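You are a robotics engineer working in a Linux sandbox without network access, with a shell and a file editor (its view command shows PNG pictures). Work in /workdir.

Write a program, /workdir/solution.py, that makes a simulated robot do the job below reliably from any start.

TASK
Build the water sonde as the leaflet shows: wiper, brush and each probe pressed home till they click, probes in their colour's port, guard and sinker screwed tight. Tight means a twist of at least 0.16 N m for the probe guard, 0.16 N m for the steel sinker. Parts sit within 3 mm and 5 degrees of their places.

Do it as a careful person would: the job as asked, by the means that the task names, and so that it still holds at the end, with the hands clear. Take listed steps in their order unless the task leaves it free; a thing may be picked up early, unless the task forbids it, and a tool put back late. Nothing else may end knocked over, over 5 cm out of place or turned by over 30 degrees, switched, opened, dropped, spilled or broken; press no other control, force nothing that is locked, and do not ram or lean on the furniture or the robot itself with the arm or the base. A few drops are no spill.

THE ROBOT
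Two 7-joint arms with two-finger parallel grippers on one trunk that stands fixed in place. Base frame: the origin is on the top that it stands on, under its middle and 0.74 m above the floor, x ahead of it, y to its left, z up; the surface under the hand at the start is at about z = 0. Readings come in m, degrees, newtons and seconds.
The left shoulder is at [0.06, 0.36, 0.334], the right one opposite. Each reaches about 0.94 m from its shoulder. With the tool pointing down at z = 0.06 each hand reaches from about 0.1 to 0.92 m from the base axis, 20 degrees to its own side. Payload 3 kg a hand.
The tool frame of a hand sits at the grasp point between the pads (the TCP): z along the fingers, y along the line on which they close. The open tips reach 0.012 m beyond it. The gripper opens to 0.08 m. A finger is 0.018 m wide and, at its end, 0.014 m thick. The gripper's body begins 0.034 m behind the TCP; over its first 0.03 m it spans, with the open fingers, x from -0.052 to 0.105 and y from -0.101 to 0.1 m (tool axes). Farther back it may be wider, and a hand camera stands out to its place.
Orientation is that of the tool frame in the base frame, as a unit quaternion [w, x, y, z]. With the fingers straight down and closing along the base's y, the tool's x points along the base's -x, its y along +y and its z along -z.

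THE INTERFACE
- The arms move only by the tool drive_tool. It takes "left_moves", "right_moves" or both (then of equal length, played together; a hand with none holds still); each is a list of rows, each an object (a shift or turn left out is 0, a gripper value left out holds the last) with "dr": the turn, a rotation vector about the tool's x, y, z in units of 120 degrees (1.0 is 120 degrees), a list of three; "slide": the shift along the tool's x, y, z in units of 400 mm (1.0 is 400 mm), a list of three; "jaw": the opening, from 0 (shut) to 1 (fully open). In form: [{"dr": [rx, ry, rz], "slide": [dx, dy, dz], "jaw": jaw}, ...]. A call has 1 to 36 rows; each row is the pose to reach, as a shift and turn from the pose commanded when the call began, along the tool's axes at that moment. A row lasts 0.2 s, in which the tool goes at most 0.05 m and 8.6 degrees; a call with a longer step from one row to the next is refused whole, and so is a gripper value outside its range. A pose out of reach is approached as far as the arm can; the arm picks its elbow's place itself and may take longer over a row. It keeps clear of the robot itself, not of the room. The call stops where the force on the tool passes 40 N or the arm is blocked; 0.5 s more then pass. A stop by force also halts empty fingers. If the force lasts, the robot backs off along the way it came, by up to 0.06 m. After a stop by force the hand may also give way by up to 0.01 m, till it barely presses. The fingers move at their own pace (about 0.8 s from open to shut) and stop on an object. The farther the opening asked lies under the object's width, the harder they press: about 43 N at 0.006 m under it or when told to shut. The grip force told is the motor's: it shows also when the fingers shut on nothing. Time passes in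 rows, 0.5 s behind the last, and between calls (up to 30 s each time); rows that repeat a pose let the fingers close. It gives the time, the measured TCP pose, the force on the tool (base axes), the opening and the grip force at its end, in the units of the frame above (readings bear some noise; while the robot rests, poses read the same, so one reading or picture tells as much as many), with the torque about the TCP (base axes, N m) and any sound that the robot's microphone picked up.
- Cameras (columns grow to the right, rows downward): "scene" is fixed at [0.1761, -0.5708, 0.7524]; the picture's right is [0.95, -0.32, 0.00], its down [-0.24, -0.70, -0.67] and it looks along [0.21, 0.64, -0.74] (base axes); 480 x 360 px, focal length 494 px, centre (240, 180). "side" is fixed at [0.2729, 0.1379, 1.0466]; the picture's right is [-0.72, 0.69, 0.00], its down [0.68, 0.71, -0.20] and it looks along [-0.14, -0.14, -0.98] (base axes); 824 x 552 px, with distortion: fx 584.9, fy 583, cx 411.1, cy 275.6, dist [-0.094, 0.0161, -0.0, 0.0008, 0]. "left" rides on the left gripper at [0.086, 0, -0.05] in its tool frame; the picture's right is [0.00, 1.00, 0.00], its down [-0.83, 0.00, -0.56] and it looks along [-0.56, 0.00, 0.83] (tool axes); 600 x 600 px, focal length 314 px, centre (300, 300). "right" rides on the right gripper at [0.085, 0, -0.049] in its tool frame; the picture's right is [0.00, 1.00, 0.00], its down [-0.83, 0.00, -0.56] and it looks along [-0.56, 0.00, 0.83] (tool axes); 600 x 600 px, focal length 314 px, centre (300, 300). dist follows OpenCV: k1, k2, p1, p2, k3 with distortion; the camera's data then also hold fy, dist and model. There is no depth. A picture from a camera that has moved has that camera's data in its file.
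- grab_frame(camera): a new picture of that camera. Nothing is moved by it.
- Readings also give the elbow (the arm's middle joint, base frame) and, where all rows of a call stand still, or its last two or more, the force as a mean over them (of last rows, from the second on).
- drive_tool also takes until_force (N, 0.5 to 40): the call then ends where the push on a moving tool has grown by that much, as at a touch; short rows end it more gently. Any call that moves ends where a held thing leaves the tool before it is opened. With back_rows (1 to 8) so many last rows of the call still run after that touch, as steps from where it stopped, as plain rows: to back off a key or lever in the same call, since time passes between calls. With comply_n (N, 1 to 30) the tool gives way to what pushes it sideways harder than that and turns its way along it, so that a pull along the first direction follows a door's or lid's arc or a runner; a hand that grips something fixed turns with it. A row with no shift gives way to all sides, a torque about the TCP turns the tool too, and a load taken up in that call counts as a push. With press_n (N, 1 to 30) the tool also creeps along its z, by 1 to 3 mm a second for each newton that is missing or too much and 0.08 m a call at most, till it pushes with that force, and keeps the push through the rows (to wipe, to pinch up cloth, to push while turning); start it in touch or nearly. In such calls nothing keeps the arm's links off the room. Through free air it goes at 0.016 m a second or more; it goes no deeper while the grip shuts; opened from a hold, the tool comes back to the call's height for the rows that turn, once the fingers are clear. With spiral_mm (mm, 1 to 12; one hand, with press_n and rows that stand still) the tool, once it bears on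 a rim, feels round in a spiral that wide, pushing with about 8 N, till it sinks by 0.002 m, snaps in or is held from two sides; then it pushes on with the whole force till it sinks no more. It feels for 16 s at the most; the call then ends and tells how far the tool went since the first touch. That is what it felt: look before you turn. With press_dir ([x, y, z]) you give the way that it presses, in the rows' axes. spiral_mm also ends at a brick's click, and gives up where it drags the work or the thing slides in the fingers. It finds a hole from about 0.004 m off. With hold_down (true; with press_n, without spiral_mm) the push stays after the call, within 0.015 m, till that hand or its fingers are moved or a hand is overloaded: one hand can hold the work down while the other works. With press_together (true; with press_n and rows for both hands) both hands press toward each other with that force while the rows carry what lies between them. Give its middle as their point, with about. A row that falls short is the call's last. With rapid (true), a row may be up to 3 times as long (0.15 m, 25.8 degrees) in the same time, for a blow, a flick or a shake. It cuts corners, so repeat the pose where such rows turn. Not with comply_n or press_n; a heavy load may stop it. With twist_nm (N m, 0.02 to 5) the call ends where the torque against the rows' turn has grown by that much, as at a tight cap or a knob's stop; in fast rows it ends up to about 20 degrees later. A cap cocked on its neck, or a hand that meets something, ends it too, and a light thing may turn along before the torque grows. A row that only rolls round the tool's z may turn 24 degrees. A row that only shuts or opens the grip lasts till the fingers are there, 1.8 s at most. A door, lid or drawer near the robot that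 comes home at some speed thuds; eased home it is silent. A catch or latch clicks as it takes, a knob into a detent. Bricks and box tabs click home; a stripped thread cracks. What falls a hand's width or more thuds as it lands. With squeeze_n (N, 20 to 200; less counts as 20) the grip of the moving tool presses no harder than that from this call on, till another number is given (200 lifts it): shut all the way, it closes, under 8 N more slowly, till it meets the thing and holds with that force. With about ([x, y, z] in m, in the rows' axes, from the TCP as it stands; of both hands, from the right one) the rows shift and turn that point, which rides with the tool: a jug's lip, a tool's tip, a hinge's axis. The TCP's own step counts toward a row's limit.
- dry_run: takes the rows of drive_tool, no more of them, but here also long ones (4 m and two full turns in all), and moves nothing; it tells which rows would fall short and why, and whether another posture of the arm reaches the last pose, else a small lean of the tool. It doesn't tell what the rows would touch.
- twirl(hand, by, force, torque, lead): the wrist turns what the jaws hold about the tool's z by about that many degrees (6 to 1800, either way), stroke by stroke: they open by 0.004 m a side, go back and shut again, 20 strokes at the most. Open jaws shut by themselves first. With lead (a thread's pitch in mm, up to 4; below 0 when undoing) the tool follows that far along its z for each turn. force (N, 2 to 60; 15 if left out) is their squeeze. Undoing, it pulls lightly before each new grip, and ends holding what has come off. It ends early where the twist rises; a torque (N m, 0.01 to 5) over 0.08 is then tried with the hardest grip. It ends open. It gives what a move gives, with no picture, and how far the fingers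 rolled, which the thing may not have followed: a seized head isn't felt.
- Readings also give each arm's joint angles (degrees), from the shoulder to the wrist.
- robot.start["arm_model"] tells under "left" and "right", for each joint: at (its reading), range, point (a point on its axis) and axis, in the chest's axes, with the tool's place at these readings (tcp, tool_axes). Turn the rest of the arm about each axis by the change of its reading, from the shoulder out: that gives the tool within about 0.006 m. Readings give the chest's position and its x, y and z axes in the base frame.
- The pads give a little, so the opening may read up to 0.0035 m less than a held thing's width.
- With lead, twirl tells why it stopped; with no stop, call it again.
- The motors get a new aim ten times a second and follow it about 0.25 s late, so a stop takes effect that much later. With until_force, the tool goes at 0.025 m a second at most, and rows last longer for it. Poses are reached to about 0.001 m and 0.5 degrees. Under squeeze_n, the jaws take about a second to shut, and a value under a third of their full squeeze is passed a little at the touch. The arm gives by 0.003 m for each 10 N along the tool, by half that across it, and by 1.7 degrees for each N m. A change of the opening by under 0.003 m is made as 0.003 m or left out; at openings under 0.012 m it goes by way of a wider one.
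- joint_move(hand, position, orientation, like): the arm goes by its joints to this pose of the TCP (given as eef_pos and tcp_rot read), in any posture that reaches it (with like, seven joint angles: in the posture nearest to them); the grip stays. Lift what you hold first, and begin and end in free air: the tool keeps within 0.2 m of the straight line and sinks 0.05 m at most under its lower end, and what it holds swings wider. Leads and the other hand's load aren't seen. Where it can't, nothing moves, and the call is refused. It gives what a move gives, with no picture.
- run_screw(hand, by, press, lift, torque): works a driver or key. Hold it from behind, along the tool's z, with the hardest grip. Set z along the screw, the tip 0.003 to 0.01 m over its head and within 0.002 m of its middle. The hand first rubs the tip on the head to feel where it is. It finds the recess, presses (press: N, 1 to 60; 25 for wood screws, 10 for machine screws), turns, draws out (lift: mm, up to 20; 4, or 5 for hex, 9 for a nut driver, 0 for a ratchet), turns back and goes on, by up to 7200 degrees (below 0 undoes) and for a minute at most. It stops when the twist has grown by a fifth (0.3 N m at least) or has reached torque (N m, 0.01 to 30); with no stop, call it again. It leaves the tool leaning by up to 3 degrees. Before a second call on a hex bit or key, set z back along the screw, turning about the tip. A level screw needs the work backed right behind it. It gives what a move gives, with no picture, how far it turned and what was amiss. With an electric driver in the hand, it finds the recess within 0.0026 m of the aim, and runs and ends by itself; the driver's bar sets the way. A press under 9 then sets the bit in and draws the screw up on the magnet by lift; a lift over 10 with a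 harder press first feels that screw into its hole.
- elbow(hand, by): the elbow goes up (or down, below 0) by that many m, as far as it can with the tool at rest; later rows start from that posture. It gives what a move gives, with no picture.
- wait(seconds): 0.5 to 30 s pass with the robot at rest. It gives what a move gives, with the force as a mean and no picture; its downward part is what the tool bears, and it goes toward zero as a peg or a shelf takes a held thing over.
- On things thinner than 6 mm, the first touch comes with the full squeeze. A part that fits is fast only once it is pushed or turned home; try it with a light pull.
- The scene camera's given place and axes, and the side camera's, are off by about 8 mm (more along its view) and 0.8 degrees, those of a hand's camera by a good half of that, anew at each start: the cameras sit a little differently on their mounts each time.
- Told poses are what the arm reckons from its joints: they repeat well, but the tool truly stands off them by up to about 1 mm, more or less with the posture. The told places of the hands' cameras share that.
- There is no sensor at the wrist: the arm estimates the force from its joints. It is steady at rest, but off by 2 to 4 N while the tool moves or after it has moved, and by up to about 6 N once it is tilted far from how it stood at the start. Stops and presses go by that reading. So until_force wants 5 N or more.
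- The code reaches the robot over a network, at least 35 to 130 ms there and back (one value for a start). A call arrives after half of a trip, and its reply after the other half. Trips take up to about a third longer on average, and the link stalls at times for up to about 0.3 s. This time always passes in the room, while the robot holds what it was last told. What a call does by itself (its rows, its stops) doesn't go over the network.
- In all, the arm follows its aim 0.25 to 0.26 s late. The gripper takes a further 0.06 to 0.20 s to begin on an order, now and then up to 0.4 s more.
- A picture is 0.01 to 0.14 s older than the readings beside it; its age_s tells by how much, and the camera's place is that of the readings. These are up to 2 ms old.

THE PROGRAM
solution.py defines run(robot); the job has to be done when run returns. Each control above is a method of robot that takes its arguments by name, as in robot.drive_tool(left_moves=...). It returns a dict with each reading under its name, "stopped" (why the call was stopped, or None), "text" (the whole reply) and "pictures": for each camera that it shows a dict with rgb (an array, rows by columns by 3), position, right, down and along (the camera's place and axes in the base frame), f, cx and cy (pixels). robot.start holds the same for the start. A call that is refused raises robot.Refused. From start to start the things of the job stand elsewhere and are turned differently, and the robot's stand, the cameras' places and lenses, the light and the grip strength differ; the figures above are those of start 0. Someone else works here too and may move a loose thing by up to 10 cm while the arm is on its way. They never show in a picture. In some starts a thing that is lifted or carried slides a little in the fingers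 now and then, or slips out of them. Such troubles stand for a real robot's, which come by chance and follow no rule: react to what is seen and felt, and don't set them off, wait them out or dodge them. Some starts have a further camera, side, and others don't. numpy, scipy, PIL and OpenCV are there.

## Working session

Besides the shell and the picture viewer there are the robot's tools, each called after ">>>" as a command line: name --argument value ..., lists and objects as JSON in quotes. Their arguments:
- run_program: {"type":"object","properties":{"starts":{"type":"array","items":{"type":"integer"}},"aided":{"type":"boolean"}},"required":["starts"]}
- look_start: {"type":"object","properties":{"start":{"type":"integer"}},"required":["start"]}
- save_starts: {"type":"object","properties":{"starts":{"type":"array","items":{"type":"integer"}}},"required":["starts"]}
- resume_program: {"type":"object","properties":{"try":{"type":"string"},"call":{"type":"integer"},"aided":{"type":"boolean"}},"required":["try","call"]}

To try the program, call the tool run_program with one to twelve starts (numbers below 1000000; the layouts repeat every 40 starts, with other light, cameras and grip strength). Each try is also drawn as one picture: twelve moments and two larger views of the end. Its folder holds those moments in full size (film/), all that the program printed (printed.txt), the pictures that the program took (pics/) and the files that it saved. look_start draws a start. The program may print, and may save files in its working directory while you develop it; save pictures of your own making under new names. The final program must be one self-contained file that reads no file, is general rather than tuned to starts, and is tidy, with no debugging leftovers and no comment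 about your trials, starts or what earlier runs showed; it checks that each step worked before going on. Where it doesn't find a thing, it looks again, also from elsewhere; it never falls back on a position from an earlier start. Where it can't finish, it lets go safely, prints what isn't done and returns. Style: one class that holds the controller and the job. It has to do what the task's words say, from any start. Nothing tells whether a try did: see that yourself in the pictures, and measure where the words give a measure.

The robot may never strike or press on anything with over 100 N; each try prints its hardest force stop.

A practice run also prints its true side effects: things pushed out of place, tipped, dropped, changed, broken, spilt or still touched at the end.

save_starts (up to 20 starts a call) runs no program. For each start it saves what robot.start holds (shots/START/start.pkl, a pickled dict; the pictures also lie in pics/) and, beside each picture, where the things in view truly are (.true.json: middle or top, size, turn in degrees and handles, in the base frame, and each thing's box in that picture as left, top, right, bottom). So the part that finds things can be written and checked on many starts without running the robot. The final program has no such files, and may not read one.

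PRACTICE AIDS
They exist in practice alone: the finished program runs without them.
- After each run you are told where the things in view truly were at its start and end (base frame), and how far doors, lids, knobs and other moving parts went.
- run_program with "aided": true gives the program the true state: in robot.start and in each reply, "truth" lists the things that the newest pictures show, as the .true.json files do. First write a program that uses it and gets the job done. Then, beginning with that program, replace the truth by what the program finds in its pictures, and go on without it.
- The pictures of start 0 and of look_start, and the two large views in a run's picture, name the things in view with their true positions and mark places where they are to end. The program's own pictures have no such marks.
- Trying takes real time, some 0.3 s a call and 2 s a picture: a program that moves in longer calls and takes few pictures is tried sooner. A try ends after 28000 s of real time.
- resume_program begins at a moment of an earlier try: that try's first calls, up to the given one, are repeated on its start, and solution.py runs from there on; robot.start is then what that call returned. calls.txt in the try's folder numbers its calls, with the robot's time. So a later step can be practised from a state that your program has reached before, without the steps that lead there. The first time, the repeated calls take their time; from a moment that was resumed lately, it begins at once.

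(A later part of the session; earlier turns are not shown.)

```bash
cd /workdir && cat src/job.py
```

```text
    # ---------------------------------------------------------------- finding the things

    def look_from(self, tool):
        self.travel(tool, FULL_OPENING)
        return self.look()

    def look_over(self, point, aside, height=0.33):
        """A picture of a place from a little to its side, with a calibrated hand that gets there easily."""
        span = {hand: norm(point[:2] - SHOULDERS[hand][:2]) for hand in self.seats}
        self.use(min(span, key=lambda hand: abs(span[hand] - 0.4) - 0.25 * (hand == self.hand)))
        way = point[:2] - SHOULDERS[self.hand][:2]
        yaw = bearing(way)
        spot = place(shift(*SHOULDERS[self.hand][:2]) @ turn(Z, yaw), (np.clip(norm(way), 0.33, 0.62), aside, height))
        spot[X] = max(spot[X], 0.22)
        return self.look_from(pointing(spot, yaw, -10))

    def find_rings(self, views):
        """The five port rings by colour, from the view that shows them best; None if none shows them."""
        step, best = 0.0015, (0.3, None, None)
        radii = step * np.hypot(*np.mgrid[-22:23, -22:23])
        circle = np.uint8(np.abs(radii - PORT_CIRCLE) < 0.003)
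        zones = [(radii > inner) & (radii < outer) for inner, outer in ((0.005, 0.008), (-1, 0.003), (0.01, 0.013))]
        ring = sum(weight * zone / zone.sum() for weight, zone in zip((0.5, -0.2, -0.3), zones))
        for view in views:
            points = self.grid(view.tool[:3, 3], 0.34, step, HEAD)
            pixels = self.project(view, points)
            layers = [cv2.filter2D(self.sample(self.cue(view, colour), pixels), -1, ring) for colour in COLOURS]
            evidence = np.min([cv2.dilate(layer, circle) for layer in layers], axis=0)
            if evidence.max() > best[0]:
                best = evidence.max(), view, points[evidence > 0.9 * evidence.max()][0]
        _, view, centre = best
        found = {colour: self.find(f"{colour} ring", [view], centre, 0.045) for colour in COLOURS} if view else {}
        if found and all(rating > 0.15 for rating, _ in found.values()):
            return {colour: pose[:3, 3] for colour, (_, pose) in found.items()}
        return None

    def calibrate(self, rings):
        """Looks at the rings from all round, then solves for the camera's mount and the sonde's pose."""
        hand, centre = self.hand, np.mean(list(rings.values()), axis=0)
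        angles = {colour: bearing(centre - ring) for colour, ring in rings.items()}
        yaw = np.degrees(np.angle(np.exp(5j * np.radians(list(angles.values()))).sum())) / 5
        ports = {colour: turn(Z, 72 * round((angle - yaw) / 72)) @ shift(-PORT_CIRCLE)
                 for colour, angle in angles.items()}
        values, sightings = np.r_[np.zeros(6), centre[:2], np.radians(yaw)], []

        def adopt(values):
            self.corrections[hand] = motion(values[:6])
            self.things["sonde"] = motion([*values[6:8], 0, 0, 0, values[8]])
            return {colour: place(self.things["sonde"] @ port, (0, 0, HEAD)) for colour, port in ports.items()}

        def errors(values):
            rings = adopt(values)
            misses = [self.project(view, rings[colour]) - pixel for view, colour, pixel in sightings]
            return np.r_[np.ravel(misses), values[:3] / 0.012, values[3:6] / 0.025]

        for roll, height, aside in CALIBRATION:
            rings, heading = adopt(values), bearing(centre - SHOULDERS[hand]) - roll * MIRROR[hand][6]
            view = self.look_from(pointing((*values[6:8], height), heading) @ shift(aside, aside))
            for colour, ring in rings.items():
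                rating, pose = self.find(f"{colour} ring", [view], ring, 0.02)
                if rating > 0.4:
                    sightings.append((view, colour, self.project(view, pose[:3, 3])))
            values = least_squares(errors, values, x_scale=0.001, loss="soft_l1").x
        if len(sightings) < 15 or np.median(np.abs(errors(values))) > 1.5:
            raise RuntimeError("the port rings are not seen clearly")
        self.seats[hand], self.ports = self.things["sonde"], ports

    def find_leaflet(self, views):
        """Notes the leaflet's easel, which the arms must keep away from."""
        poses = [shift(x, y) @ self.things["sonde"] @ MODELS["leaflet"].rests[0]
                 for x in np.arange(0.08, 0.3, 0.04) for y in np.arange(-0.25, 0.26, 0.05)]
        pose = max(poses, key=lambda pose: self.rate("leaflet", pose, views))
        for _ in range(2):
            rating, pose = self.fit("leaflet", pose, views, 0.03)
        if rating > 0.2:
            self.things["leaflet"] = pose
            self.things["easel"] = pose @ inv(MODELS["leaflet"].rests[0]) @ shift(0.195)

    def find_rack(self, views, centre, radius):
        """Finds the probes that stand in the rack by their colours, and the wiper in the remaining cell."""
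        names = [name for name in PARTS if name.endswith("probe") and name not in self.built]
        rating, anchor = self.find(names[-1], views, centre, radius, PARTS[names[-1]].rests[:1])
        if rating < SEEN:
            return
        racks = [shift(*anchor[:2, 3]) @ turn(Z, yaw) @ shift(*-cell[:2])
                 for cell in RACK_CELLS[:3] for yaw in range(0, 360, 3)]
        sleeves = np.array([place(rack, RACK_CELLS) for rack in racks]).reshape(-1, 1, 3)
        sleeves = sleeves + np.linspace((0, 0, 0.03), (0, 0, 0.06), 5)
        evidence = np.stack([sum(self.sample(self.cue(view, PARTS[name].cue), self.project(view, sleeves)).sum(axis=1)
                                 for view in views).reshape(len(racks), -1) for name in names], axis=1)
        best = np.argmax([table[linear_sum_assignment(-table)].sum() for table in evidence])
        rack, cells = racks[best], list(linear_sum_assignment(-evidence[best])[1])
        found = {}
        for name, cell in zip(names, cells):
            rating, pose = self.fit(name, shift(*place(rack, RACK_CELLS[cell])), views, 0.004)
            if rating > SEEN:
                self.note(name, pose)
                found[cell] = complex(*pose[:2, 3])
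        if len(found) > 2:
            seen, ideal = np.array(list(found.values())), RACK_CELLS[list(found)] @ (1, 1j, 0)
            yaw = np.angle(np.vdot(ideal - ideal.mean(), seen - seen.mean()))
            middle = np.mean(seen - ideal * np.exp(1j * yaw))
            self.things["rack"] = motion([middle.real, middle.imag, 0, 0, 0, yaw])
        if len(found) == len(COLOURS) and "wiper" not in self.built:
            pose = shift(*place(self.things["rack"], np.delete(RACK_CELLS, cells, axis=0)[0]))
            if self.rate("wiper", pose, views) > SEEN:
                self.note("wiper", pose)

    def note(self, name, pose):
        self.things[name] = pose
        self.lost.discard(name)

    def recognise(self, name, views, centre, radius):
        """Notes a part if the views show it within radius of the centre."""
        if name in RACKED:
            self.find_rack(views, centre, radius + 0.1)
        if name in self.lost or name not in RACKED:
            rating, pose = self.find(name, views, centre, radius)
            if rating > SEEN:
                self.note(name, pose)

    def survey(self):
        """Finds the sonde, calibrates each hand that reaches it, and finds everything round it."""
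        views = []
        for hand, ahead in itertools.product(SHOULDERS, (0.27, 0.36)):
            if hand not in self.seats and (ahead == 0.27 or not self.seats and hand == "right"):
                self.use(hand)
                own = [self.look_from(pointing((ahead, y, 0.43), 0, -10)) for y in SURVEY[hand]]
                rings = self.find_rings(own)
                if rings and max(norm(ring - SHOULDERS[hand]) for ring in rings.values()) < 0.75:
                    self.calibrate(rings)
                    views += own
        if not self.seats:
            raise RuntimeError("the sonde is not found")
        centre = self.things["sonde"][:3, 3]
        self.lost = set(PARTS)
        self.find_leaflet(views)
        self.find_rack(views, centre, WORKSPACE)
        for name in ("guard", "brush", "sinker"):
            self.recognise(name, views, centre, WORKSPACE)

    def locate(self, name):
        """Looks for a part where it was last, then in ever wider circles."""
        self.lost.add(name)
        sonde = self.things["sonde"][:3, 3]
        last = self.middle(name) if name in self.things else sonde
        places = [last, last] + [sonde + (x, y, 0) for x, y in ((0, -0.2), (0, 0.2), (-0.12, 0), (0.12, -0.3))]
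        for count, point in enumerate(places):
            views = [self.look_over(point, aside, 0.43 if count else 0.33) for aside in (-0.05, 0.05)]
            self.recognise(name, views, point, 0.3 if count else 0.13)
            if name not in self.lost:
                for other in set(self.things) & set(PARTS) - {name, *self.built, *RACKED}:
                    if norm(self.middle(other) - self.middle(name)) < 0.25:
                        self.recognise(other, views, self.middle(other), 0.12)
                return
        raise RuntimeError("it is not found")

    # ---------------------------------------------------------------- planning

    def home(self, name, hand):
        """The pose of a part once it is built in, as this hand reckons it."""
        port = self.ports.get(PARTS[name].cue, turn(Z, 90))
        return self.seats[hand] @ port @ shift(z=PARTS[name].home)

    def effort(self, hand, tool, gap, name):
        """The cost of having the hand at this pose: its strain, and its nearness to other things."""
        points = place(tool, np.vstack([PALM] + self.fingers(gap)))
        room = self.distance(points, (name,)).min() if points[:, Z].min() > 0.0015 else 0
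        return self.posture(hand, tool)[0] + 0.012 / room if room > 0.001 else np.inf

    def grasps(self, name):
        """Ways to take a part from above, each with the tool's pose in the part's frame."""
        model, pose = PARTS[name], self.things[name]
        for hold, tilt in itertools.product(model.grips, TILTS):
            fingers, by_bar = np.vstack(self.fingers(hold.opening)), name == "guard" and hold.rough
            outside = PALM if by_bar else np.vstack([PALM, fingers])
            for spin in hold.spins:
                tool = pose @ shift(*hold.point) @ turn(Z, spin) @ turn(Y, 180 - tilt)
                if tool[Z, Z] < -0.55 and abs(tool[Z, Y]) < 0.1 and not (by_bar and pose[Z, Z] > 0.9):
                    lift = np.clip(0.002 - place(tool, fingers)[:, Z].min(), 0, 0.008)
                    local = inv(pose) @ shift(z=lift) @ tool
                    if self.distance_to([(UPRIGHT, model.pieces)], place(local, outside)).min() > 0.001:
                        yield Record(pose=local, tilt=tilt, grip=hold, cost=hold.cost + abs(tilt) / 12)

    def best_goal(self, name, hand, grasp, goals):
        """Among goals and the turns that a part's symmetry allows, the easiest (cost, pose) for this grasp."""
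        model, poses = PARTS[name], []
        for goal in goals:
            spins = range(0, 360, 30 if len(goals) > 1 else model.symmetry or 9)
            poses += [goal @ turn(Z, spin) for spin in (spins if goal[Z, Z] > 0.9 else (0,))]
        return min(((self.effort(hand, pose @ grasp.pose, grasp.grip.width + 0.006, name), pose) for pose in poses),
                   key=first, default=(np.inf, None))

    def plan(self, name, goals=None):
        """The easiest hand and grasp to take a part to one of the goals, or else home; None if all are bad."""
        pose, best, goal_costs = self.things[name], Record(cost=WORST), {}
        for grasp, hand in itertools.product(sorted(self.grasps(name), key=lambda grasp: grasp.cost), self.seats):
            if goals is None and (grasp.grip.rough or name == "guard" and grasp.tilt):
                continue
            tool, kind = pose @ grasp.pose, (hand, id(grasp.grip), grasp.tilt)
            cost = grasp.cost + 0.7 * (hand != self.hand)
            cost += sum(4 for failed_hand, failed in self.failed_grasps
                        if failed_hand == hand and max(np.divide(apart(tool, failed), (0.01, 20))) < 1)
            if cost < best.cost:
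                cost += self.effort(hand, tool, grasp.grip.opening, name)
            if cost < best.cost:
                if kind not in goal_costs:
                    goal_costs[kind] = self.best_goal(name, hand, grasp, goals or [self.home(name, hand)])[0]
                if cost + goal_costs[kind] < best.cost:
                    best = Record(cost=cost + goal_costs[kind], hand=hand, grasp=grasp, goals=goals)
        return best if best.cost < WORST else None

    def free_spots(self, name):
        """Bare places on the top near the sonde, on the side away from the rack, that a hand reaches well."""
        sonde = self.things["sonde"][:3, 3]
        points = self.grid(sonde, 0.26, 0.02, 0.02)
        room = self.distance(points.reshape(-1, 3), (name,)).reshape(points.shape[:2])
        span = np.min([np.abs(norm(points[..., :2] - SHOULDERS[hand][:2], axis=2) - 0.44)
                       for hand in self.seats], axis=0)
        rack = self.things.get("rack", shift(y=1))[:3, 3] - sonde
        usable = (room > 0.065) & ((points - sonde) @ rack < 0.5 * rack @ rack)
        merit = np.float32(usable * (1 + np.minimum(room, 0.15) - np.maximum(span, 0.1) - span / 10))
        return [shift(*spot[:2]) for spot in self.peaks(merit, points, 1, 4)]

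    def plan_aside(self, name):
        """A plan to stand a part on a free spot or, failing that, to lay it there."""
        spots, rests = self.free_spots(name), PARTS[name].rests
        standing = [spot @ rests[0] for spot in spots if name not in RACKED]
        lying = [spot @ turn(Z, yaw) @ rest for spot in spots[:2] for yaw in range(0, 360, 45) for rest in rests[1:]]
        return standing and self.plan(name, standing) or lying and self.plan(name, lying)

    # ---------------------------------------------------------------- handling the parts

    def pick(self, name, plan):
        """Looks at the part from just above, takes it and lifts it."""
        grasp, pose = plan.grasp, self.things[name]
        self.use(plan.hand)
        self.failed_grasps.append((plan.hand, pose @ grasp.pose))
        for _ in range(3):
            self.travel(shift(z=HOVER) @ pose @ grasp.pose, grasp.grip.opening, HOVER)
            rating, seen = self.fit(name, pose, [self.look()], 0.005)
            error, pose = apart(pose @ grasp.pose, seen @ grasp.pose)[0], seen
            if rating < SEEN or error > 0.015:
                self.lost.add(name)
                raise RuntimeError("it is not where it was")
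            if error < 0.003:
                break
        self.things[name] = pose
        self.lost.add(name)
        if any(self.reach(shift(z=height) @ pose @ grasp.pose, 8) for height in (0.03, 0)):
            raise RuntimeError("the hand met something on its way down")
        self.set_jaws(0)
        if not self.holds(grasp.grip):
            raise RuntimeError("the fingers missed it")
        offset = inv(self.tool()) @ self.things.pop(name)
        offset = shift(y=-place(offset, grasp.grip.point)[Y]) @ offset
        self.held = Record(name=name, pose=inv(offset), grip=grasp.grip)
        self.failed_grasps.pop()
        self.follow([shift(z=0.02) @ self.tool()], [shift(z=HOVER) @ self.tool()])

    def load(self):
        """The pose of the held part."""
        return self.tool() @ inv(self.held.pose)

    def let_go(self):
        """Opens the fingers a little round the held part and notes where it is."""
        self.note(self.held.name, self.load())
        width, self.held = self.held.grip.width, None
        self.set_jaws(width + 0.008)

    def check_hold(self):
        """Looks at the held part to learn how it sits in the fingers."""
        name, tool = self.held.name, self.tool()
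        rating, pose = self.fit(name, self.load(), [self.look()], 0.003, tool,
                                [1, 2, 5] if PARTS[name].symmetry else [1, 2], 1000)
        if rating > SEEN:
            self.held.pose = inv(pose) @ tool

    def put_down(self, goals):
        cost, goal = self.best_goal(self.held.name, self.hand, self.held, goals)
        if cost > WORST:
            raise RuntimeError("there is no place to put it down")
        self.travel(shift(z=HOVER) @ goal @ self.held.pose, depth=HOVER)
        if not self.lower(HOVER + 0.012, 6):
            raise RuntimeError("the top was not felt under it")
        self.press(2, 3)
        self.let_go()
        self.rise(self.tool()[Z, 3] + HOVER)

    def fetch(self, name):
        """Takes a part so that it can be built in, first standing it up or moving it to a better place."""
        for _ in range(4):
            if name in self.lost or name not in RACKED:
                self.locate(name)
            plan = self.plan(name)
            aside = None if plan and plan.cost < EASY else self.plan_aside(name)
            if plan and not (aside and aside.cost + 3 < plan.cost):
                return self.pick(name, plan)
            if not aside:
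                break
            self.pick(name, aside)
            self.put_down(aside.goals)
        raise RuntimeError("there is no way to take it")

    def height_over_home(self):
        return self.load()[Z, 3] - PARTS[self.held.name].home

    def offer(self):
        """Carries the held part over its seat and lowers it until it touches."""
        name = self.held.name
        cost, goal = self.best_goal(name, self.hand, self.held, [self.home(name, self.hand)])
        if cost > WORST:
            raise RuntimeError("its seat cannot be reached with this grasp")
        top = max([HEAD] + [PARTS[other].home + PARTS[other].pieces[-1].top for other in self.built]) - goal[Z, 3]
        self.travel(shift(z=top + 0.025) @ goal @ self.held.pose, depth=top + 0.025)
        self.check_hold()
        self.clicked = False
        for height in sorted({top + 0.008, PARTS[name].entry + 0.008, -0.004}, reverse=True):
            if self.height_over_home() > height + 0.004 and self.reach(shift(z=height) @ goal @ self.held.pose):
                return

    def push_harder(self):
        """Takes the sideways load off a part that is pressed in its seat, and pushes on in small steps."""
        for _ in range(6):
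            force = self.read("force")
            if self.clicked or self.drive([self.change_to(shift(*0.00015 * force[:2], -0.001) @ self.tool())]):
                return

    def click_home(self):
        """Presses the offered part into its seat until it clicks."""
        entry = PARTS[self.held.name].entry
        self.press(30, 8)
        if not self.clicked and self.height_over_home() > entry - 0.003:
            self.press(5, 4)
            self.press(30, 4, spiral_mm=4)
        if not self.clicked and self.height_over_home() < entry - 0.003:
            self.push_harder()
        self.press(2, 6)
        if not self.clicked or self.height_over_home() > 0.005:
            raise RuntimeError("it did not click home")

    def straighten(self, name, grasp):
        """Takes up the play of the wiper's shaft, so that the brush sits square over the sonde's middle."""
        for _ in range(4):
            rating, seen = self.fit(name, self.things[name], [self.look()], 0.004)
            goal = self.home(name, self.hand)
            goal = min(goal, goal @ turn(Z, 180), key=lambda pose: apart(pose, seen)[1])
            self.things[name] = seen
            if rating < SEEN or max(np.divide(apart(seen, goal), (0.0013, 2))) < 1:
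                return
            self.set_jaws(grasp.grip.opening)
            if not any(self.reach(shift(z=height) @ seen @ grasp.pose) for height in (0.02, 0.001)):
                self.set_jaws(0)
                self.reach(shift(z=0.001) @ goal @ grasp.pose)
                self.set_jaws(grasp.grip.opening)
            self.rise(self.tool()[Z, 3] + HOVER)

    def start_thread(self):
        """Feels for the thread until the offered part holds on to it under a light pull."""
        for attempt in range(4):
            if attempt:
                self.lower(self.height_over_home() + 0.002)
                self.press(10, 4, spiral_mm=4)
            self.press(2, 3)
            if self.lower(-0.006, 8):
                return self.press(2, 4)
        raise RuntimeError("it did not find its thread")

    def take_for_stroke(self, name, turned):
        """Winds the open hand back and grips the part on its thread. Returns the roll that is left."""
        model, hold, (begin, end) = PARTS[name], PARTS[name].grips[0], STROKE[self.hand]
        self.set_jaws(hold.opening)
        self.roll((begin - self.read("joint angles")[6]) * MIRROR[self.hand][6])
        point = place(self.home(name, self.hand), hold.point + (0, 0, model.lead * max(THREAD_TURNS - turned / 360, 0)))
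        self.follow([pointing(point, bearing(self.tool()[:2, Y]) - 90)])
        self.set_jaws(0)
        if not self.holds(hold):
            self.lost.add(name)
            raise RuntimeError("it is not on its thread")
        return abs(end - self.read("joint angles")[6])

    def screw_tight(self, name):
        """Turns the part down its thread until it twice resists a twist well above the one asked for."""
        model, hold = PARTS[name], PARTS[name].grips[0]
        point = place(self.home(name, self.hand), hold.point + (0, 0, THREAD_TURNS * model.lead))
        if self.tool()[Z, Z] > -0.999 or norm(self.tool()[:3, 3] - point) > 0.01:
            self.rise(self.tool()[Z, 3] + HOVER)
            self.travel(pointing(point + (0, 0, HOVER), bearing(point - SHOULDERS[self.hand])), FULL_OPENING, HOVER)
            self.lower(HOVER, 8)
        turned, left, resisted = 0.0, 0.0, False
        while turned < 360 * (THREAD_TURNS + 2):
            if left < 15 or resisted:
                left = self.take_for_stroke(name, turned)
            free = 360 * THREAD_TURNS - 70 - turned
            fast = free > 15 and not resisted
            went, stopped = self.roll(min(left, free) if fast else left, 23 if fast else 4, model.lead, twist_nm=TWIST)
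            if stopped and resisted and went < 20:
                return self.set_jaws(hold.opening)
            turned, left, resisted = turned + went, left - went, bool(stopped)
        raise RuntimeError("it does not get tight")

    def recover(self, name):
        """Frees the hand after a trouble and lifts it clear, with the part if it still holds it."""
        if self.held and not self.holds(self.held.grip):
            self.let_go()
            self.lost.add(name)
        elif not self.held and self.read("grasp_force") > 5:
            self.set_jaws(self.read("finger_gap") + 0.012)
        self.rise(min(self.tool()[Z, 3] + 0.1, HIGH))

    def build_in(self, name):
        """One step of the leaflet, begun again from where things are if something goes wrong."""
        seated, trouble = False, None
        for _ in range(ATTEMPTS):
            try:
                if trouble:
                    self.recover(name)
                if not seated or name in self.lost:
                    if not self.held:
                        self.fetch(name)
                    self.offer()
                    self.start_thread() if PARTS[name].lead else self.click_home()
                    seated = self.held
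                    self.let_go()
                if PARTS[name].lead:
                    self.screw_tight(name)
                self.things[name] = shift(z=PARTS[name].home - self.things[name][Z, 3]) @ self.things[name]
                self.rise(self.tool()[Z, 3] + HOVER)
                if PARTS[name].symmetry:
                    self.straighten(name, seated)
                return self.built.append(name)
            except self.troubles as error:
                trouble = f"{name}: {error}"
                print("Trouble with the", trouble)
        raise RuntimeError(trouble)

    def withdraw(self):
        """Sets down what is still held and takes the hand away."""
        try:
            if self.held and self.holds(self.held.grip):
                self.rise(self.tool()[Z, 3] + HOVER)
                self.put_down(self.free_spots(self.held.name))
            self.rise(HIGH)
        except self.troubles as error:
            print("Trouble in withdrawing:", error)

    def work(self):
        try:
            self.survey()
            for name in PARTS:
                self.build_in(name)
            print("The sonde is built.")
        except self.troubles as error:
            print(f"Stopped ({error}). Not built in:", ", ".join(name for name in PARTS if name not in self.built))
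        self.withdraw()


def run(robot):
    SondeBuilder(robot).work()
```

```bash
cd /workdir && ls dev runs && cat dev/harness.py && cat dev/fake.py && cat dev/lg.sh mk.sh rs.sh dev/ed.py
```

```text
dev:
ba.py
base.py
crop.py
e1.py
ed.py
ex1.py
ex10.py
ex11.py
ex2.py
ex3.py
ex4.py
ex5.py
ex6.py
ex7.py
ex8.py
ex9.py
fake.py
grid.py
harness.py
hp.py
kin.py
lay.py
layouts.pkl
lg.sh
ov.py
ov2.py
pl.py
sl.py
t1.py
t2.py
t3.py
t4.py
t5.py
t6.py
top.py

runs:
002_start1
004_start0
005_start0
006_start0
007_start0
008_start0
009_start0
010_start0
011_start0
012_start0
013_start0
014_start0
015_start42
015_start44
015_start48
015_start49
016_start48
016_start49
017_start48
017_start49
017_start54
018_start48
019_start48
020_start48
021_start48
022_start0
022_start48
022_start49
023_start48
024_start48
025_start41
025_start42
025_start43
025_start45
025_start46
025_start47
025_start50
025_start51
025_start52
025_start53


# ======================================================================= development harness
import pickle, time, traceback
np.set_printoptions(precision=4, suppress=True, linewidth=220)
TRUE = {"wiper": "wiper motor", "red probe": "conductivity probe", "yellow probe": "oxygen probe", "green probe": "turbidity probe",
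        "blue probe": "acidity probe", "purple probe": "nitrate probe", "brush": "wiper brush", "guard": "probe guard", "sinker": "steel sinker"}
LOG = None
def log(*a):
    if LOG: print(*a, file=LOG, flush=True)
    else: print(*a)

class Recorder:
    def __init__(s, robot):
        s.r, s.start, s.Refused, s.n, s.truth = robot, robot.start, robot.Refused, 0, {}
        s.f = open("rec.pkl", "wb"); s.save("start", {}, robot.start)
    def save(s, name, kw, reply):
        reply = dict(reply)
        for t in reply.get("truth") or []: s.truth[t["name"]] = t
        reply["pictures"] = {c: dict(p, rgb=cv2.imencode(".png", p["rgb"])[1]) for c, p in (reply.get("pictures") or {}).items() if c in SHOULDERS}
        pickle.dump((name, kw, reply), s.f); s.f.flush()
    def __getattr__(s, name):
        def call(**kw):
            s.n += 1
            try: l = getattr(s.r, name)(**kw)
            except s.Refused as e:
                log(f"  #{s.n} {name} REFUSED {e}"); pickle.dump((name, kw, str(e)), s.f); raise
            s.save(name, kw, l)
            h = kw.get("hand") or ("left" if "left_moves" in kw else "right")
            if name in ("drive_tool", "joint_move", "elbow"):
                known = ("time", "left_", "right_", "chest", "left j", "right j", "stops so", "truth")
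                extra = [x[:200] for x in l["text"].split("\n") if not x.startswith(known)]
                opt = {k: v for k, v in kw.items() if not k.endswith("moves") and k not in ("press_dir", "hand", "position", "orientation", "like")}
                f = lambda k, d: " ".join(f"{v:.{d}f}" for v in l[h + k])
                log(f"  #{s.n} t{l['time']} {h[0]} {len(kw.get(h + '_moves', ''))or 'JM'} {opt or ''} p[{f('_eef_pos', 4)}] F[{f('_force', 0)}] Tz{l[h + '_wrist_torque'][2]:.2f} g{l[h + '_finger_gap']} q[{f('_joint angles', 0)}]", *extra)
            elif name == "dry_run" and "short" in l["text"]: log(f"  #{s.n} dry", l["text"][:300])
            return l
        return call

class Dev(SondeBuilder):
    def err(s, name, pose):
        t = s.robot.truth.get(TRUE.get(name))
        if not t or pose is None: return ""
        e = (place(pose, (0, 0, PARTS[name].pieces[-1].top / 2)) - t["centre"]) * 1e3
        return f"err[{e[0]:.1f} {e[1]:.1f} {e[2]:.1f}] yaw {bearing(pose[:2, X] if pose[Z, Z] > .9 else pose[:2, Z]):.1f} true {t['yaw']} tilt {t['tilt']}"
    def look(s):
        v = super().look(); v.n = s.robot.n; return v
    def note(s, name, pose):
        super().note(name, pose); log("note", name, pose[:3, 3], s.err(name, pose))
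    def fit(s, name, pose, views, reach, *a):
        r, p = super().fit(name, pose, views, reach, *a)
        if a or reach == 0.005 or reach == 0.004 and len(views) == 1 and name == 'brush': log("held" if a else "hover", name, f"#{views[0].n} r{r:.2f} d", (p - pose)[:3, 3].round(4) * 1e3, s.err(name, p))
        return r, p
    def find(s, name, views, *a):
        r, p = super().find(name, views, *a)
        if "ring" not in name: log("find", name, [v.n for v in views], f"r{r:.2f}", s.err(name, p))
        return r, p
    def calibrate(s, rings):
        super().calibrate(rings); c = s.corrections[s.hand]; p = s.seats[s.hand]
        log("calib", s.hand, c[:3, 3].round(4) * 1e3, spin_of(c).round(2), "sonde", p[:2, 3], round(bearing(p[:2, X]), 2), {k: round(bearing(v[:2, 3])) for k, v in s.ports.items()})
    def plan(s, name, goals=None):
        t = time.time(); p = super().plan(name, goals)
        log("plan", name, len(goals or ""), p and f"{p.hand} tilt {p.grasp.tilt} w {p.grasp.grip.width} cost {p.cost:.1f}", f"{time.time() - t:.1f}s"); return p
    def recover(s, name):
        log("RECOVER", name); super().recover(name)
    def build_in(s, name):
        if name in s.built: return
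        log("=====", name, "after call", s.robot.n); pickle.dump(s.state(), open(f"state_{s.robot.n}.pkl", "wb")); super().build_in(name)
    def state(s):
        return {k: v for k, v in s.__dict__.items() if k not in ("robot", "reply", "troubles")}
    def survey(s):
        if STATE: return
        super().survey()
        if ONLY_SURVEY: print("lost", s.lost); raise RuntimeError("survey only")

ONLY_SURVEY, STATE, SCRIPT = False, None, None
def run(robot):
    global LOG
    LOG = open("log.txt", "w")
    if STATE:
        import base64
        b = Dev.__new__(Dev); b.__dict__.update(pickle.loads(base64.b64decode(STATE)), robot=Recorder(robot), reply=robot.start, troubles=(RuntimeError, robot.Refused))
    else: b = Dev(Recorder(robot))
    try: SCRIPT(b) if SCRIPT else b.work()
    except Exception: print(traceback.format_exc()[-900:])
    print("time", b.reply["time"])
import sys,pickle,glob,time,json
src=''.join(open(f'/workdir/{f}.py').read() for f in('src/head','src/move','src/see','src/job','dev/harness'))
open('/tmp/all.py','w').write(src); exec(compile(src,'/tmp/all.py','exec'))
class Refused(Exception): pass
def records(run):
    out=[]; f=open(glob.glob(f'/workdir/runs/{run}*/rec.pkl')[0],'rb')
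    while True:
        try: out.append(pickle.load(f))
        except EOFError: return out
def decode(reply): return dict(reply,pictures={c:dict(p,rgb=cv2.imdecode(p['rgb'],1)) for c,p in reply['pictures'].items()})
class Replay:
    """Plays back a recorded try; stops where the program leaves the record."""
    def __init__(s,run,upto=10**9):
        s.rec=records(run); s.start=decode(s.rec[0][2]); s.Refused=Refused; s.n=0; s.truth={}; s.upto=upto
    def __getattr__(s,name):
        def call(**kw):
            s.n+=1
            if s.n>=len(s.rec) or s.n>s.upto or s.rec[s.n][0]!=name: raise EOFError(s.n)
            r=s.rec[s.n][2]
            if isinstance(r,str): raise Refused(r)
            for t in r.get('truth') or []: s.truth[t['name']]=t
            return decode(r)
        return call
def draw(b,view,items,s=2):
    im=np.clip(view.rgb[...,::-1]*170/np.median(view.light),0,255).astype(np.uint8); im[~view.clear]=im[~view.clear]*0.75; im=cv2.resize(im,None,fx=s,fy=s,interpolation=cv2.INTER_CUBIC)
    for n,p in items:
        if p is not None:
            for w,o in b.outlines(view,MODELS[n],p): cv2.polylines(im,[np.round(((o+.5)*s-.5)*16).astype(np.int32)],True,(0,255,255),1,cv2.LINE_AA,4)
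    return np.ascontiguousarray(im[::-1,::-1])
def allviews(run,b=None):
    """Every picture of a try as a view, with the call number and the truth at that time."""
    rec=records(run); b=b or Dev(Record(start=decode(rec[0][2]),Refused=Refused,truth={},n=0)); last=rec[0][2]; V=[]
    for n,(name,kw,r) in enumerate(rec):
        if isinstance(r,str): continue
        if 'left_finger_gap' in r: last=r
        if name=='grab_frame':
            h=kw['camera']; v=b.make_view(decode(r)['pictures'][h],h,last[h+'_finger_gap']); v.n=n; v.truth={t['name']:t for t in r.get('truth') or []}; V.append(v)
    return b,V
def surveyed(run):
    """Replays the calibration of a try and returns the builder and all views."""
    class D(Dev):
        def find_leaflet(s,views): raise EOFError
    global LOG
    LOG=open('/dev/null','w'); b=D(Replay(run))
    try: b.survey()
    except EOFError: pass
    b.__class__=Dev; LOG=None
    return allviews(run,b)
def true_guard(t): return shift(*t['centre'][:2],0.0425)@turn(Z,t['yaw']-90)@turn(Y,90)@shift(z=-0.0655)
def crop(b,v,im,point,half,size=300):
    c=b.project(v,np.array(point)); r=half*v.f/norm(b.camera(v)[:3,3]-point); s=im.shape[0]/600
    c=(599-c+.5)*s; k=size/(2*r*s); return cv2.warpAffine(im,np.array([[k,0,size/2-k*c[0]],[0,k,size/2-k*c[1]]]),(size,size),flags=cv2.INTER_CUBIC)
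def restored(path):
    b=Dev.__new__(Dev); b.__dict__.update(pickle.load(open(path,'rb')),robot=Record(truth={},n=0)); return b
#!/bin/bash
# lg.sh run from [to]
sed -n "/===== $2/,/===== ${3:-zzz}/p" /workdir/runs/$1*/log.txt | sed "s/stopped in row/STOP row/; s/(the readings.*//; s/; the commanded.*//; s/(left hand)://; s/(right hand)://; s/the force on the tool changed.*/touch/; s/the torque grew.*/twist/; s/'//g; s/until_force/uf/" | cut -c1-${W:-190}
#!/bin/bash
# mk.sh [dev [extra python line]]
cd /workdir
cat src/head.py src/move.py src/see.py src/job.py > solution.py
if [ "$1" = dev ]; then cat dev/harness.py >> solution.py; echo "$2" >> solution.py; fi
python -c "import solution" && wc -l solution.py; rm -rf __pycache__
#!/bin/bash
# rs.sh state.pkl [script.py]
cd /workdir; ./mk.sh dev "STATE = '$(base64 -w0 $1)'"; [ -n "$2" ] && cat $2 >> solution.py; true
def sub(f,a,b):
    s=open(f'/workdir/src/{f}.py').read(); assert s.count(a)==1,(f,s.count(a),a); open(f'/workdir/src/{f}.py','w').write(s.replace(a,b))
def between(f,a,b,new):
    s=open(f'/workdir/src/{f}.py').read(); i=s.index(a); j=s.index(b,i); open(f'/workdir/src/{f}.py','w').write(s[:i]+new+s[j:])
```

```bash
cd /workdir && cat dev/pl.py dev/t6.py dev/top.py dev/sl.py; for d in runs/025*; do echo == $d; grep -E "Trouble|Stopped|built" $d/printed.txt | cut -c1-170; done; nproc
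```

```text
from fake import *
L=pickle.load(open('layouts.pkl','rb'))
def setup(s):
    d=pickle.load(open(f'/workdir/shots/{s}/start.pkl','rb')); b=SondeBuilder(Record(start=d,Refused=Refused)); b.hand='right'
    c=L[s]['sonde']; c=(0.24,-0.04) if c[0]<0.26 else (0.29,round(c[1]*20)/20); S=shift(*c); b.things['sonde']=S
    b.seats={h:S for h in SHOULDERS if norm(S[:2,3]-SHOULDERS[h][:2])<0.7}
    b.ports={k:turn(Z,a+180)@shift(-PORT_CIRCLE) for k,a in{'red':-108,'yellow':-36,'green':36,'blue':180,'purple':108}.items()}
    T={t['name']:t for t in L[s]['things'] if t['name']!='leaflet' or abs(t['centre'][1]-c[1])<0.3}
    w=T['wiper motor']; rack=shift(*w['centre'][:2])@turn(Z,w['yaw'])@shift(-0.05,0.025); b.things['rack']=rack
    for n,cell in zip(RACKED,((.05,-.025),(-.05,-.025),(.05,.025),(0,-.025),(0,.025),(-.05,.025))): b.things[n]=shift(*place(rack,(*cell,RACK_FOOT)))
    if 'leaflet' in T: t=T['leaflet']; b.things['easel']=shift(*t['centre'][:2])@turn(Z,t['yaw']+90)@shift(0.098)
    else: b.things['easel']=shift(0.70,c[1])
    b.things['leaflet']=b.things['easel']@shift(-0.195)@MODELS['leaflet'].rests[0]
    t=T['wiper brush']; b.things['brush']=shift(*t['centre'][:2])@turn(Z,t['yaw'])
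    t=T['probe guard']; b.things['guard']=true_guard(dict(t,yaw=t['yaw']+7.6)); b.things['sinker']=shift(*T['steel sinker']['centre'][:2])
    return b
def sim(s,names=PARTS):
    b=setup(s); out=[]; t0=time.time()
    for n in PARTS:
        txt=''; p=None
        for k in range(3 if n in names else 0):
            p=b.plan(n)
            q=None if p and p.cost<EASY else b.plan_aside(n)
            if p and not(q and q.cost+3<p.cost): b.hand=p.hand; txt+=f"{p.hand[0]}{'w' if p.grasp.grip.width in(0.068,0.0125,0.013) else ''}{p.grasp.tilt or ''}:{p.cost:.0f}"; break
            if not q: txt+='FAIL'; break
            b.hand=q.hand; q.goal=b.things[n]=b.best_goal(n,q.hand,q.grasp,q.goals)[1]; txt+=f"{q.hand[0]}{'w' if q.grasp.grip.width in(0.068,0.0125,0.013) else ''}{q.grasp.tilt or ''}:{q.cost:.0f}{'S' if q.goal[Z,Z]>.9 else 'L'}>"
        b.things[n]=b.home(n,b.hand); b.built.append(n); out.append(txt)
    print(s,' '.join(out),f'{time.time()-t0:.0f}s',flush=True)
if __name__=='__main__':
    for s in map(int,sys.argv[1:]): sim(s)
from pl import *
s,name=int(sys.argv[1]),sys.argv[2]; b=setup(s)
for n in PARTS:
    if n==name: break
    b.things[n]=b.home(n,'right'); b.built.append(n)
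out=[]
for g in b.grasps(name):
    tool=b.things[name]@g.pose; P=place(tool,np.vstack([PALM]+b.fingers(g.grip.opening)))
    d={n:b.distance_to([(p,MODELS[n].pieces)],P).min() for n,p in b.things.items() if n!=name}; d['fix']=b.distance_to(FIXTURES,P).min(); d['table']=P[:,2].min()+0.01
    k=min(d,key=d.get); out.append((d[k],f"{g.tilt} w{g.grip.width} a{g.grip.point[0]} yaw{bearing(tool[:2,0]):.0f} {k} {d[k]*1e3:.1f} "+' '.join(f"{h[0]}{b.posture(h,tool)[0]:.1f}" for h in b.seats)))
for _,t in sorted(out)[::-1][:12]: print(t)
from pl import *
def top(b,extra=(),label='',k=520):
    im=np.full((330,440,3),255,np.uint8); c=b.things['sonde'][Y,3]
    px=lambda P: np.int32(np.c_[190-(P[:,1]-c)*k, 320-P[:,0]*k])
    for n,(pose,pieces) in [('f',f) for f in FIXTURES]+[(n,(p,MODELS[n].pieces)) for n,p in b.things.items() if n!='leaflet']:
        for p in pieces: cv2.polylines(im,[cv2.convexHull(px(place(pose,p.corners)))],True,{'brush':(0,120,255),'guard':(0,0,0),'sinker':(0,160,0)}.get(n,(150,150,150)),1,cv2.LINE_AA)
    for P in extra:
        for q in px(P): cv2.circle(im,tuple(map(int,q)),2,(255,0,0),-1)
    cv2.putText(im,label,(5,18),0,0.6,(0,0,255),1,cv2.LINE_AA); cv2.rectangle(im,(0,0),(439,329),(0,0,0)); return im
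if __name__=='__main__':
    ims=[]
    for s in map(int,sys.argv[1:]):
        b=setup(s); ims.append(top(b,[np.array([p[:3,3] for p in b.free_spots('guard')]).reshape(-1,3)],str(s)))
    while len(ims)%4: ims.append(ims[0]*0)
    cv2.imwrite('/tmp/g.png',np.vstack([np.hstack(ims[k:k+4]) for k in range(0,len(ims),4)]))
from fake import *
# slides and drops of held parts, from the truth
INV={v:k for k,v in TRUE.items()}
for d in sorted(glob.glob(f'/workdir/runs/{sys.argv[1]}*')):
    run=d.split('/')[-1]; rec=records(run); base={}; prev=None; out=[]
    for n,(name,kw,r) in enumerate(rec):
        if isinstance(r,str) or name not in('drive_tool','joint_move','elbow'): continue
        h=kw.get('hand') or ('left' if 'left_moves' in kw else 'right'); b=SondeBuilder.__new__(SondeBuilder); b.reply=r; T=b.tool(h)
        P={INV[t['name']]:t for t in r.get('truth') or [] if t['name'] in INV}
        if r[h+'_grasp_force']>10:
            if not base:
                c=[(norm(np.array(t['centre'])-T[:3,3]),k) for k,t in P.items()]
                if c and min(c)[0]<0.07: k=min(c)[1]; base=dict(k=k,p=place(inv(T),P[k]['centre']),t=r['time'],z=T[2,3])
            elif base['k'] in P and not base.get('gone'):
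                p=place(inv(T),P[base['k']]['centre']); dd=p-base['p']; t=P[base['k']]
                if norm(dd)>0.0028:
                    out.append(f"#{n} {base['k']} {name[:1]}{len(kw.get(h+'_moves',''))}{[k for k in kw if k in('press_n','until_force','twist_nm')] or ''} dt{r['time']-base['t']:.1f} z{prev:.2f}>{T[2,3]:.2f} d{(dd*1e3).round().astype(int)} gap{r[h+'_finger_gap']} at{t['centre']} tilt{t['tilt']} {r.get('heard') or ''}"); base['p']=p; base['gone']=norm(dd)>0.03
        else: base={}
        prev=T[2,3]
    print(run); print('\n'.join('   '+o for o in out))
== runs/025_start41
Trouble with the blue probe: it slipped out of the fingers
Trouble with the blue probe: stopped in row 9 (right hand): the force on the tool passed its limit at 40 N (the readings are from after the stop); the commanded pose is n
Trouble with the brush: a pose is out of reach
Trouble with the brush: a pose is out of reach
Trouble with the brush: a pose is out of reach
Trouble with the brush: a pose is out of reach
Trouble with the guard: it slipped out of the fingers
Trouble with the guard: the hand met something on its way down
Trouble with the guard: the hand met something on its way down
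Trouble with the guard: the hand met something on its way down
Trouble with the guard: the fingers missed it
Trouble with the guard: it is not where it was
Stopped (guard: it is not where it was). Not built in: guard, sinker
== runs/025_start42
Trouble with the green probe: it slipped out of the fingers
Trouble with the green probe: it is not where it was
Trouble with the green probe: it is not where it was
Trouble with the green probe: the fingers missed it
Trouble with the green probe: it is not where it was
Trouble with the green probe: it is not where it was
Stopped (green probe: it is not where it was). Not built in: green probe, blue probe, purple probe, brush, guard, sinker
== runs/025_start43
The sonde is built.
== runs/025_start45
Trouble with the guard: a pose is out of reach
Trouble with the guard: a pose is out of reach
Trouble with the guard: it found no way there; nothing moved
Trouble with the guard: it found no way there; nothing moved
Trouble with the guard: it is not where it was
Trouble with the guard: a pose is out of reach
Stopped (guard: a pose is out of reach). Not built in: guard, sinker
== runs/025_start46
Trouble with the blue probe: it slipped out of the fingers
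Trouble with the guard: a pose is out of reach
Trouble with the guard: a pose is out of reach
Trouble with the guard: a pose is out of reach
Trouble with the guard: there is no way to take it
Trouble with the guard: there is no way to take it
Trouble with the guard: there is no way to take it
Stopped (guard: there is no way to take it). Not built in: guard, sinker
== runs/025_start47
Trouble with the green probe: it slipped out of the fingers
Trouble with the brush: the fingers missed it
Trouble with the guard: a pose is out of reach
Trouble with the guard: a pose is out of reach
Trouble with the guard: a pose is out of reach
Trouble with the guard: a pose is out of reach
Trouble with the guard: a pose is out of reach
Trouble with the guard: a pose is out of reach
Stopped (guard: a pose is out of reach). Not built in: guard, sinker
== runs/025_start50
Trouble with the red probe: it found no way there; nothing moved
Trouble with the red probe: it found no way there; nothing moved
Trouble with the green probe: it found no way there; nothing moved
Trouble with the green probe: it found no way there; nothing moved
Trouble with the sinker: it slipped out of the fingers
Trouble with the sinker: it did not find its thread
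Trouble with the sinker: it did not find its thread
Trouble with the sinker: it did not find its thread
Trouble with the sinker: it did not find its thread
Trouble with the sinker: it did not find its thread
Stopped (sinker: it did not find its thread). Not built in: sinker
== runs/025_start51
Trouble with the guard: it is not where it was
Trouble with the guard: it slipped out of the fingers
Trouble with the guard: stopped in row 9 (right hand): the force on the tool passed its limit at 40 N (the readings are from after the stop); the commanded pose is now th
Trouble with the guard: it is not where it was
Trouble with the guard: stopped in row 3 (right hand): the force on the tool passed its limit at 40 N (the readings are from after the stop); the commanded pose is now th
Trouble with the guard: it is not where it was
Stopped (guard: it is not where it was). Not built in: guard, sinker
== runs/025_start52
Trouble with the sinker: a pose is out of reach
Trouble with the sinker: it found no way there; nothing moved
Trouble with the sinker: it found no way there; nothing moved
Trouble with the sinker: it found no way there; nothing moved
Trouble with the sinker: it found no way there; nothing moved
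Trouble with the sinker: it found no way there; nothing moved
Stopped (sinker: it found no way there; nothing moved). Not built in: sinker
== runs/025_start53
The sonde is built.
2
```

```bash
cd /workdir && W=260 dev/lg.sh 025_start45 guard | head -70
```

```text
===== guard after call 185
  #187 t319.7 r 10  p[0.3301 -0.1636 0.3306] F[-0 -1 -1] Tz0.00 g0.0802 q[46 -32 -8 148 -6 74 -3]
  #190 t321.8 r 6  p[0.2597 -0.0930 0.3303] F[1 -0 -0] Tz0.12 g0.0802 q[52 -32 1 148 2 74 7]
find guard [188, 191] r0.68 err[-0.2 -0.5 -0.5] yaw -108.0 true -26.0 tilt 90
note guard [ 0.259  -0.1202  0.0425] err[-0.2 -0.5 -0.5] yaw -108.0 true -26.0 tilt 90
find sinker [188, 191] r0.42 err[1.7 -0.1 0.0] yaw 0.0 true 99.0 tilt 0
note sinker [ 0.4207 -0.2591  0.    ] err[1.7 -0.1 0.0] yaw 0.0 true 99.0 tilt 0
plan guard 0 None 0.0s
plan guard 4 left tilt 80 w 0.0315 cost 9.4 0.8s
  #192 t325.1 r 3  p[0.2591 -0.0932 0.4501] F[2 -2 -1] Tz-0.10 g0.0802 q[52 -34 0 132 2 92 8]
  #193 t328.5 r JM  p[0.4908 -0.7225 0.4581] F[1 -1 -2] Tz-0.02 g0.0802 q[50 -0 -90 100 -0 80 0]
  #194 t332.3 l JM  p[0.2220 -0.2323 0.4499] F[-1 2 -2] Tz0.01 g0.0802 q[66 17 13 78 -9 94 -30]
  #195 dry left hand would fall short: row 2, 3, 4, 5, 6, 7, 8, 9, 10, 11, 12, 13, 14, 15, 16, 17, 18, 19, 20, 21, 22, 23, 24, 25, 26 (row 2: the arm would meet the other arm; short by 0.007 m and 0.0 degrees; another posture of the arm reaches the last pose)
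  #196 t333.3 l JM  p[0.2225 -0.2321 0.4501] F[-1 2 -2] Tz0.00 g0.0802 q[66 17 13 78 -9 94 -30]
  #197 dry left hand would fall short: row 2, 3, 4, 5, 6, 7, 8, 9, 10, 11, 12, 13, 14, 15, 16, 17, 18, 19, 20, 21, 22, 23, 24, 25, 26 (row 2: the arm would meet the other arm; short by 0.008 m and 0.0 degrees; another posture of the arm reaches the last pose)
RECOVER guard
  #199 t335.7 l 8  p[0.2200 -0.1984 0.3299] F[-1 0 -2] Tz0.05 g0.0802 q[64 12 10 102 -2 76 4]
  #202 t337.5 l 5  p[0.2867 -0.1665 0.3304] F[-3 -0 -2] Tz-0.14 g0.0802 q[60 10 8 104 -2 76 -3]
find guard [200, 203] r0.68 err[-0.2 -0.3 -0.5] yaw -108.3 true -26.0 tilt 90
note guard [ 0.2593 -0.1201  0.0425] err[-0.2 -0.3 -0.5] yaw -108.3 true -26.0 tilt 90
find sinker [200, 203] r0.43 err[0.3 0.5 0.0] yaw 0.0 true 99.0 tilt 0
note sinker [ 0.4193 -0.2585  0.    ] err[0.3 0.5 0.0] yaw 0.0 true 99.0 tilt 0
plan guard 0 None 0.0s
plan guard 4 left tilt -80 w 0.0315 cost 8.9 0.5s
  #204 dry left hand would fall short: row 21, 22, 23, 24, 25, 26 (row 21: the arm would meet the robots body; short by 0.001 m and 33.0 degrees; another posture of the arm reaches the last pose)
  #205 t340.7 l 3  p[0.2863 -0.1667 0.4496] F[-1 1 -3] Tz-0.02 g0.0802 q[59 9 9 88 -2 93 -4]
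  #206 t346.1 l JM  p[0.2225 -0.2321 0.4497] F[-0 1 -4] Tz0.10 g0.0802 q[40 22 47 78 -20 96 -203]
  #207 dry left hand would fall short: row 2, 3, 4, 5, 6, 7, 8, 9, 10, 11, 12, 13, 14, 15, 16, 17, 18, 19, 20, 21, 22, 23, 24, 25, 26 (row 2: the arm would meet the other arm; short by 0.004 m and 0.0 degrees; another posture of the arm reaches the last pose)
RECOVER guard
  #208 dry left hand would fall short: row 3, 4, 5, 6, 7, 8, 9, 10, 11, 12, 13, 14, 15, 16, 17, 18, 19, 20, 21, 22, 23, 24, 25, 26 (row 3: the arm would meet the other arm; short by 0.005 m and 6.0 degrees; another posture of the arm reaches the last pose)
  #209 t351.9 l JM  p[0.2198 -0.1985 0.4505] F[-2 0 -3] Tz-0.12 g0.0802 q[55 12 21 85 -3 94 5]
  #211 t353.8 l 6  p[0.2206 -0.1970 0.3296] F[-2 -0 -3] Tz-0.11 g0.0802 q[58 12 17 102 -3 76 4]
  #214 t355.6 l 5  p[0.2866 -0.1676 0.3300] F[-2 -2 -1] Tz-0.12 g0.0802 q[54 11 14 104 -3 76 -3]
find guard [212, 215] r0.68 err[0.2 -0.9 -0.5] yaw -108.2 true -26.0 tilt 90
note guard [ 0.2596 -0.1207  0.0425] err[0.2 -0.9 -0.5] yaw -108.2 true -26.0 tilt 90
find sinker [212, 215] r0.43 err[0.6 0.3 0.0] yaw 0.0 true 99.0 tilt 0
note sinker [ 0.4196 -0.2587  0.    ] err[0.6 0.3 0.0] yaw 0.0 true 99.0 tilt 0
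plan guard 0 None 0.0s
plan guard 4 left tilt -55 w 0.0125 cost 10.1 1.2s
  #216 dry left hand would fall short: row 21, 22, 23, 24, 25, 26 (row 21: the arm would meet the robots body; short by 0.0 m and 43.0 degrees; another posture of the arm reaches the last pose)
  #217 t359.4 l 3  p[0.2862 -0.1672 0.4502] F[-1 -1 -2] Tz0.05 g0.0802 q[53 9 15 88 -3 93 -3]
  #218 joint_move REFUSED it found no way there; nothing moved
RECOVER guard
  #220 t361.6 l 7  p[0.2198 -0.1984 0.3295] F[0 1 -1] Tz0.15 g0.0802 q[57 12 19 102 -4 77 5]
  #223 t363.4 l 5  p[0.2870 -0.1671 0.3296] F[-2 -2 -2] Tz-0.09 g0.0802 q[52 11 16 103 -4 76 -2]
find guard [221, 224] r0.68 err[-0.1 -1.0 -0.5] yaw -108.5 true -26.0 tilt 90
note guard [ 0.2597 -0.1209  0.0425] err[-0.1 -1.0 -0.5] yaw -108.5 true -26.0 tilt 90
find sinker [221, 224] r0.42 err[0.6 0.3 0.0] yaw 0.0 true 99.0 tilt 0
note sinker [ 0.4196 -0.2587  0.    ] err[0.6 0.3 0.0] yaw 0.0 true 99.0 tilt 0
plan guard 0 None 0.0s
plan guard 4 left tilt -67 w 0.0125 cost 10.9 0.8s
  #225 dry left hand would fall short: row 21, 22, 23, 24, 25, 26 (row 21: the arm would meet the robots body; short by 0.0 m and 37.0 degrees; another posture of the arm reaches the last pose)
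  #226 t366.8 l 3  p[0.2865 -0.1669 0.4511] F[-2 -0 -4] Tz-0.15 g0.0802 q[52 10 17 88 -3 93 -3]
  #227 joint_move REFUSED it found no way there; nothing moved
RECOVER guard
  #229 t369.0 l 7  p[0.2203 -0.1991 0.3298] F[0 -1 0] Tz0.05 g0.0802 q[55 13 20 102 -4 77 5]
  #232 t370.8 l 5  p[0.2863 -0.1674 0.3294] F[-2 1 -2] Tz-0.04 g0.0802 q[51 11 18 103 -4 76 -2]
find guard [230, 233] r0.69 err[0.0 -0.5 -0.5] yaw -108.0 true -26.0 tilt 90
note guard [ 0.2593 -0.1202  0.0425] err[0.0 -0.5 -0.5] yaw -108.0 true -26.0 tilt 90
find sinker [230, 233] r0.43 err[0.4 0.4 0.0] yaw 0.0 true 99.0 tilt 0
note sinker [ 0.4194 -0.2586  0.    ] err[0.4 0.4 0.0] yaw 0.0 true 99.0 tilt 0
plan guard 0 None 0.0s
plan guard 4 left tilt 80 w 0.0315 cost 12.7 1.0s
  #235 t376.3 l 10  p[0.2223 -0.2337 0.0934] F[-2 2 -1] Tz0.02 g0.0479 q[60 36 17 105 -20 51 -19]
hover guard #236 r0.27 d [-10.  -18.7   0. ] err[-8.9 -19.6 -0.5] yaw -107.0 true -26.0 tilt 90
RECOVER guard
  #237 t377.7 l 3  p[0.2232 -0.2331 0.1929] F[-1 1 -2] Tz0.02 g0.0479 q[58 26 20 104 -16 61 -22]
  #239 t380.4 l 8  p[0.2199 -0.1987 0.3303] F[-0 1 -3] Tz-0.14 g0.0802 q[56 12 19 102 -3 77 5]
  #242 t382.2 l 5  p[0.2872 -0.1661 0.3305] F[-4 0 -0] Tz-0.18 g0.0802 q[52 11 16 104 -4 76 -2]
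find guard [240, 243] r0.68 err[0.2 -0.6 -0.5] yaw -107.9 true -26.0 tilt 90
```

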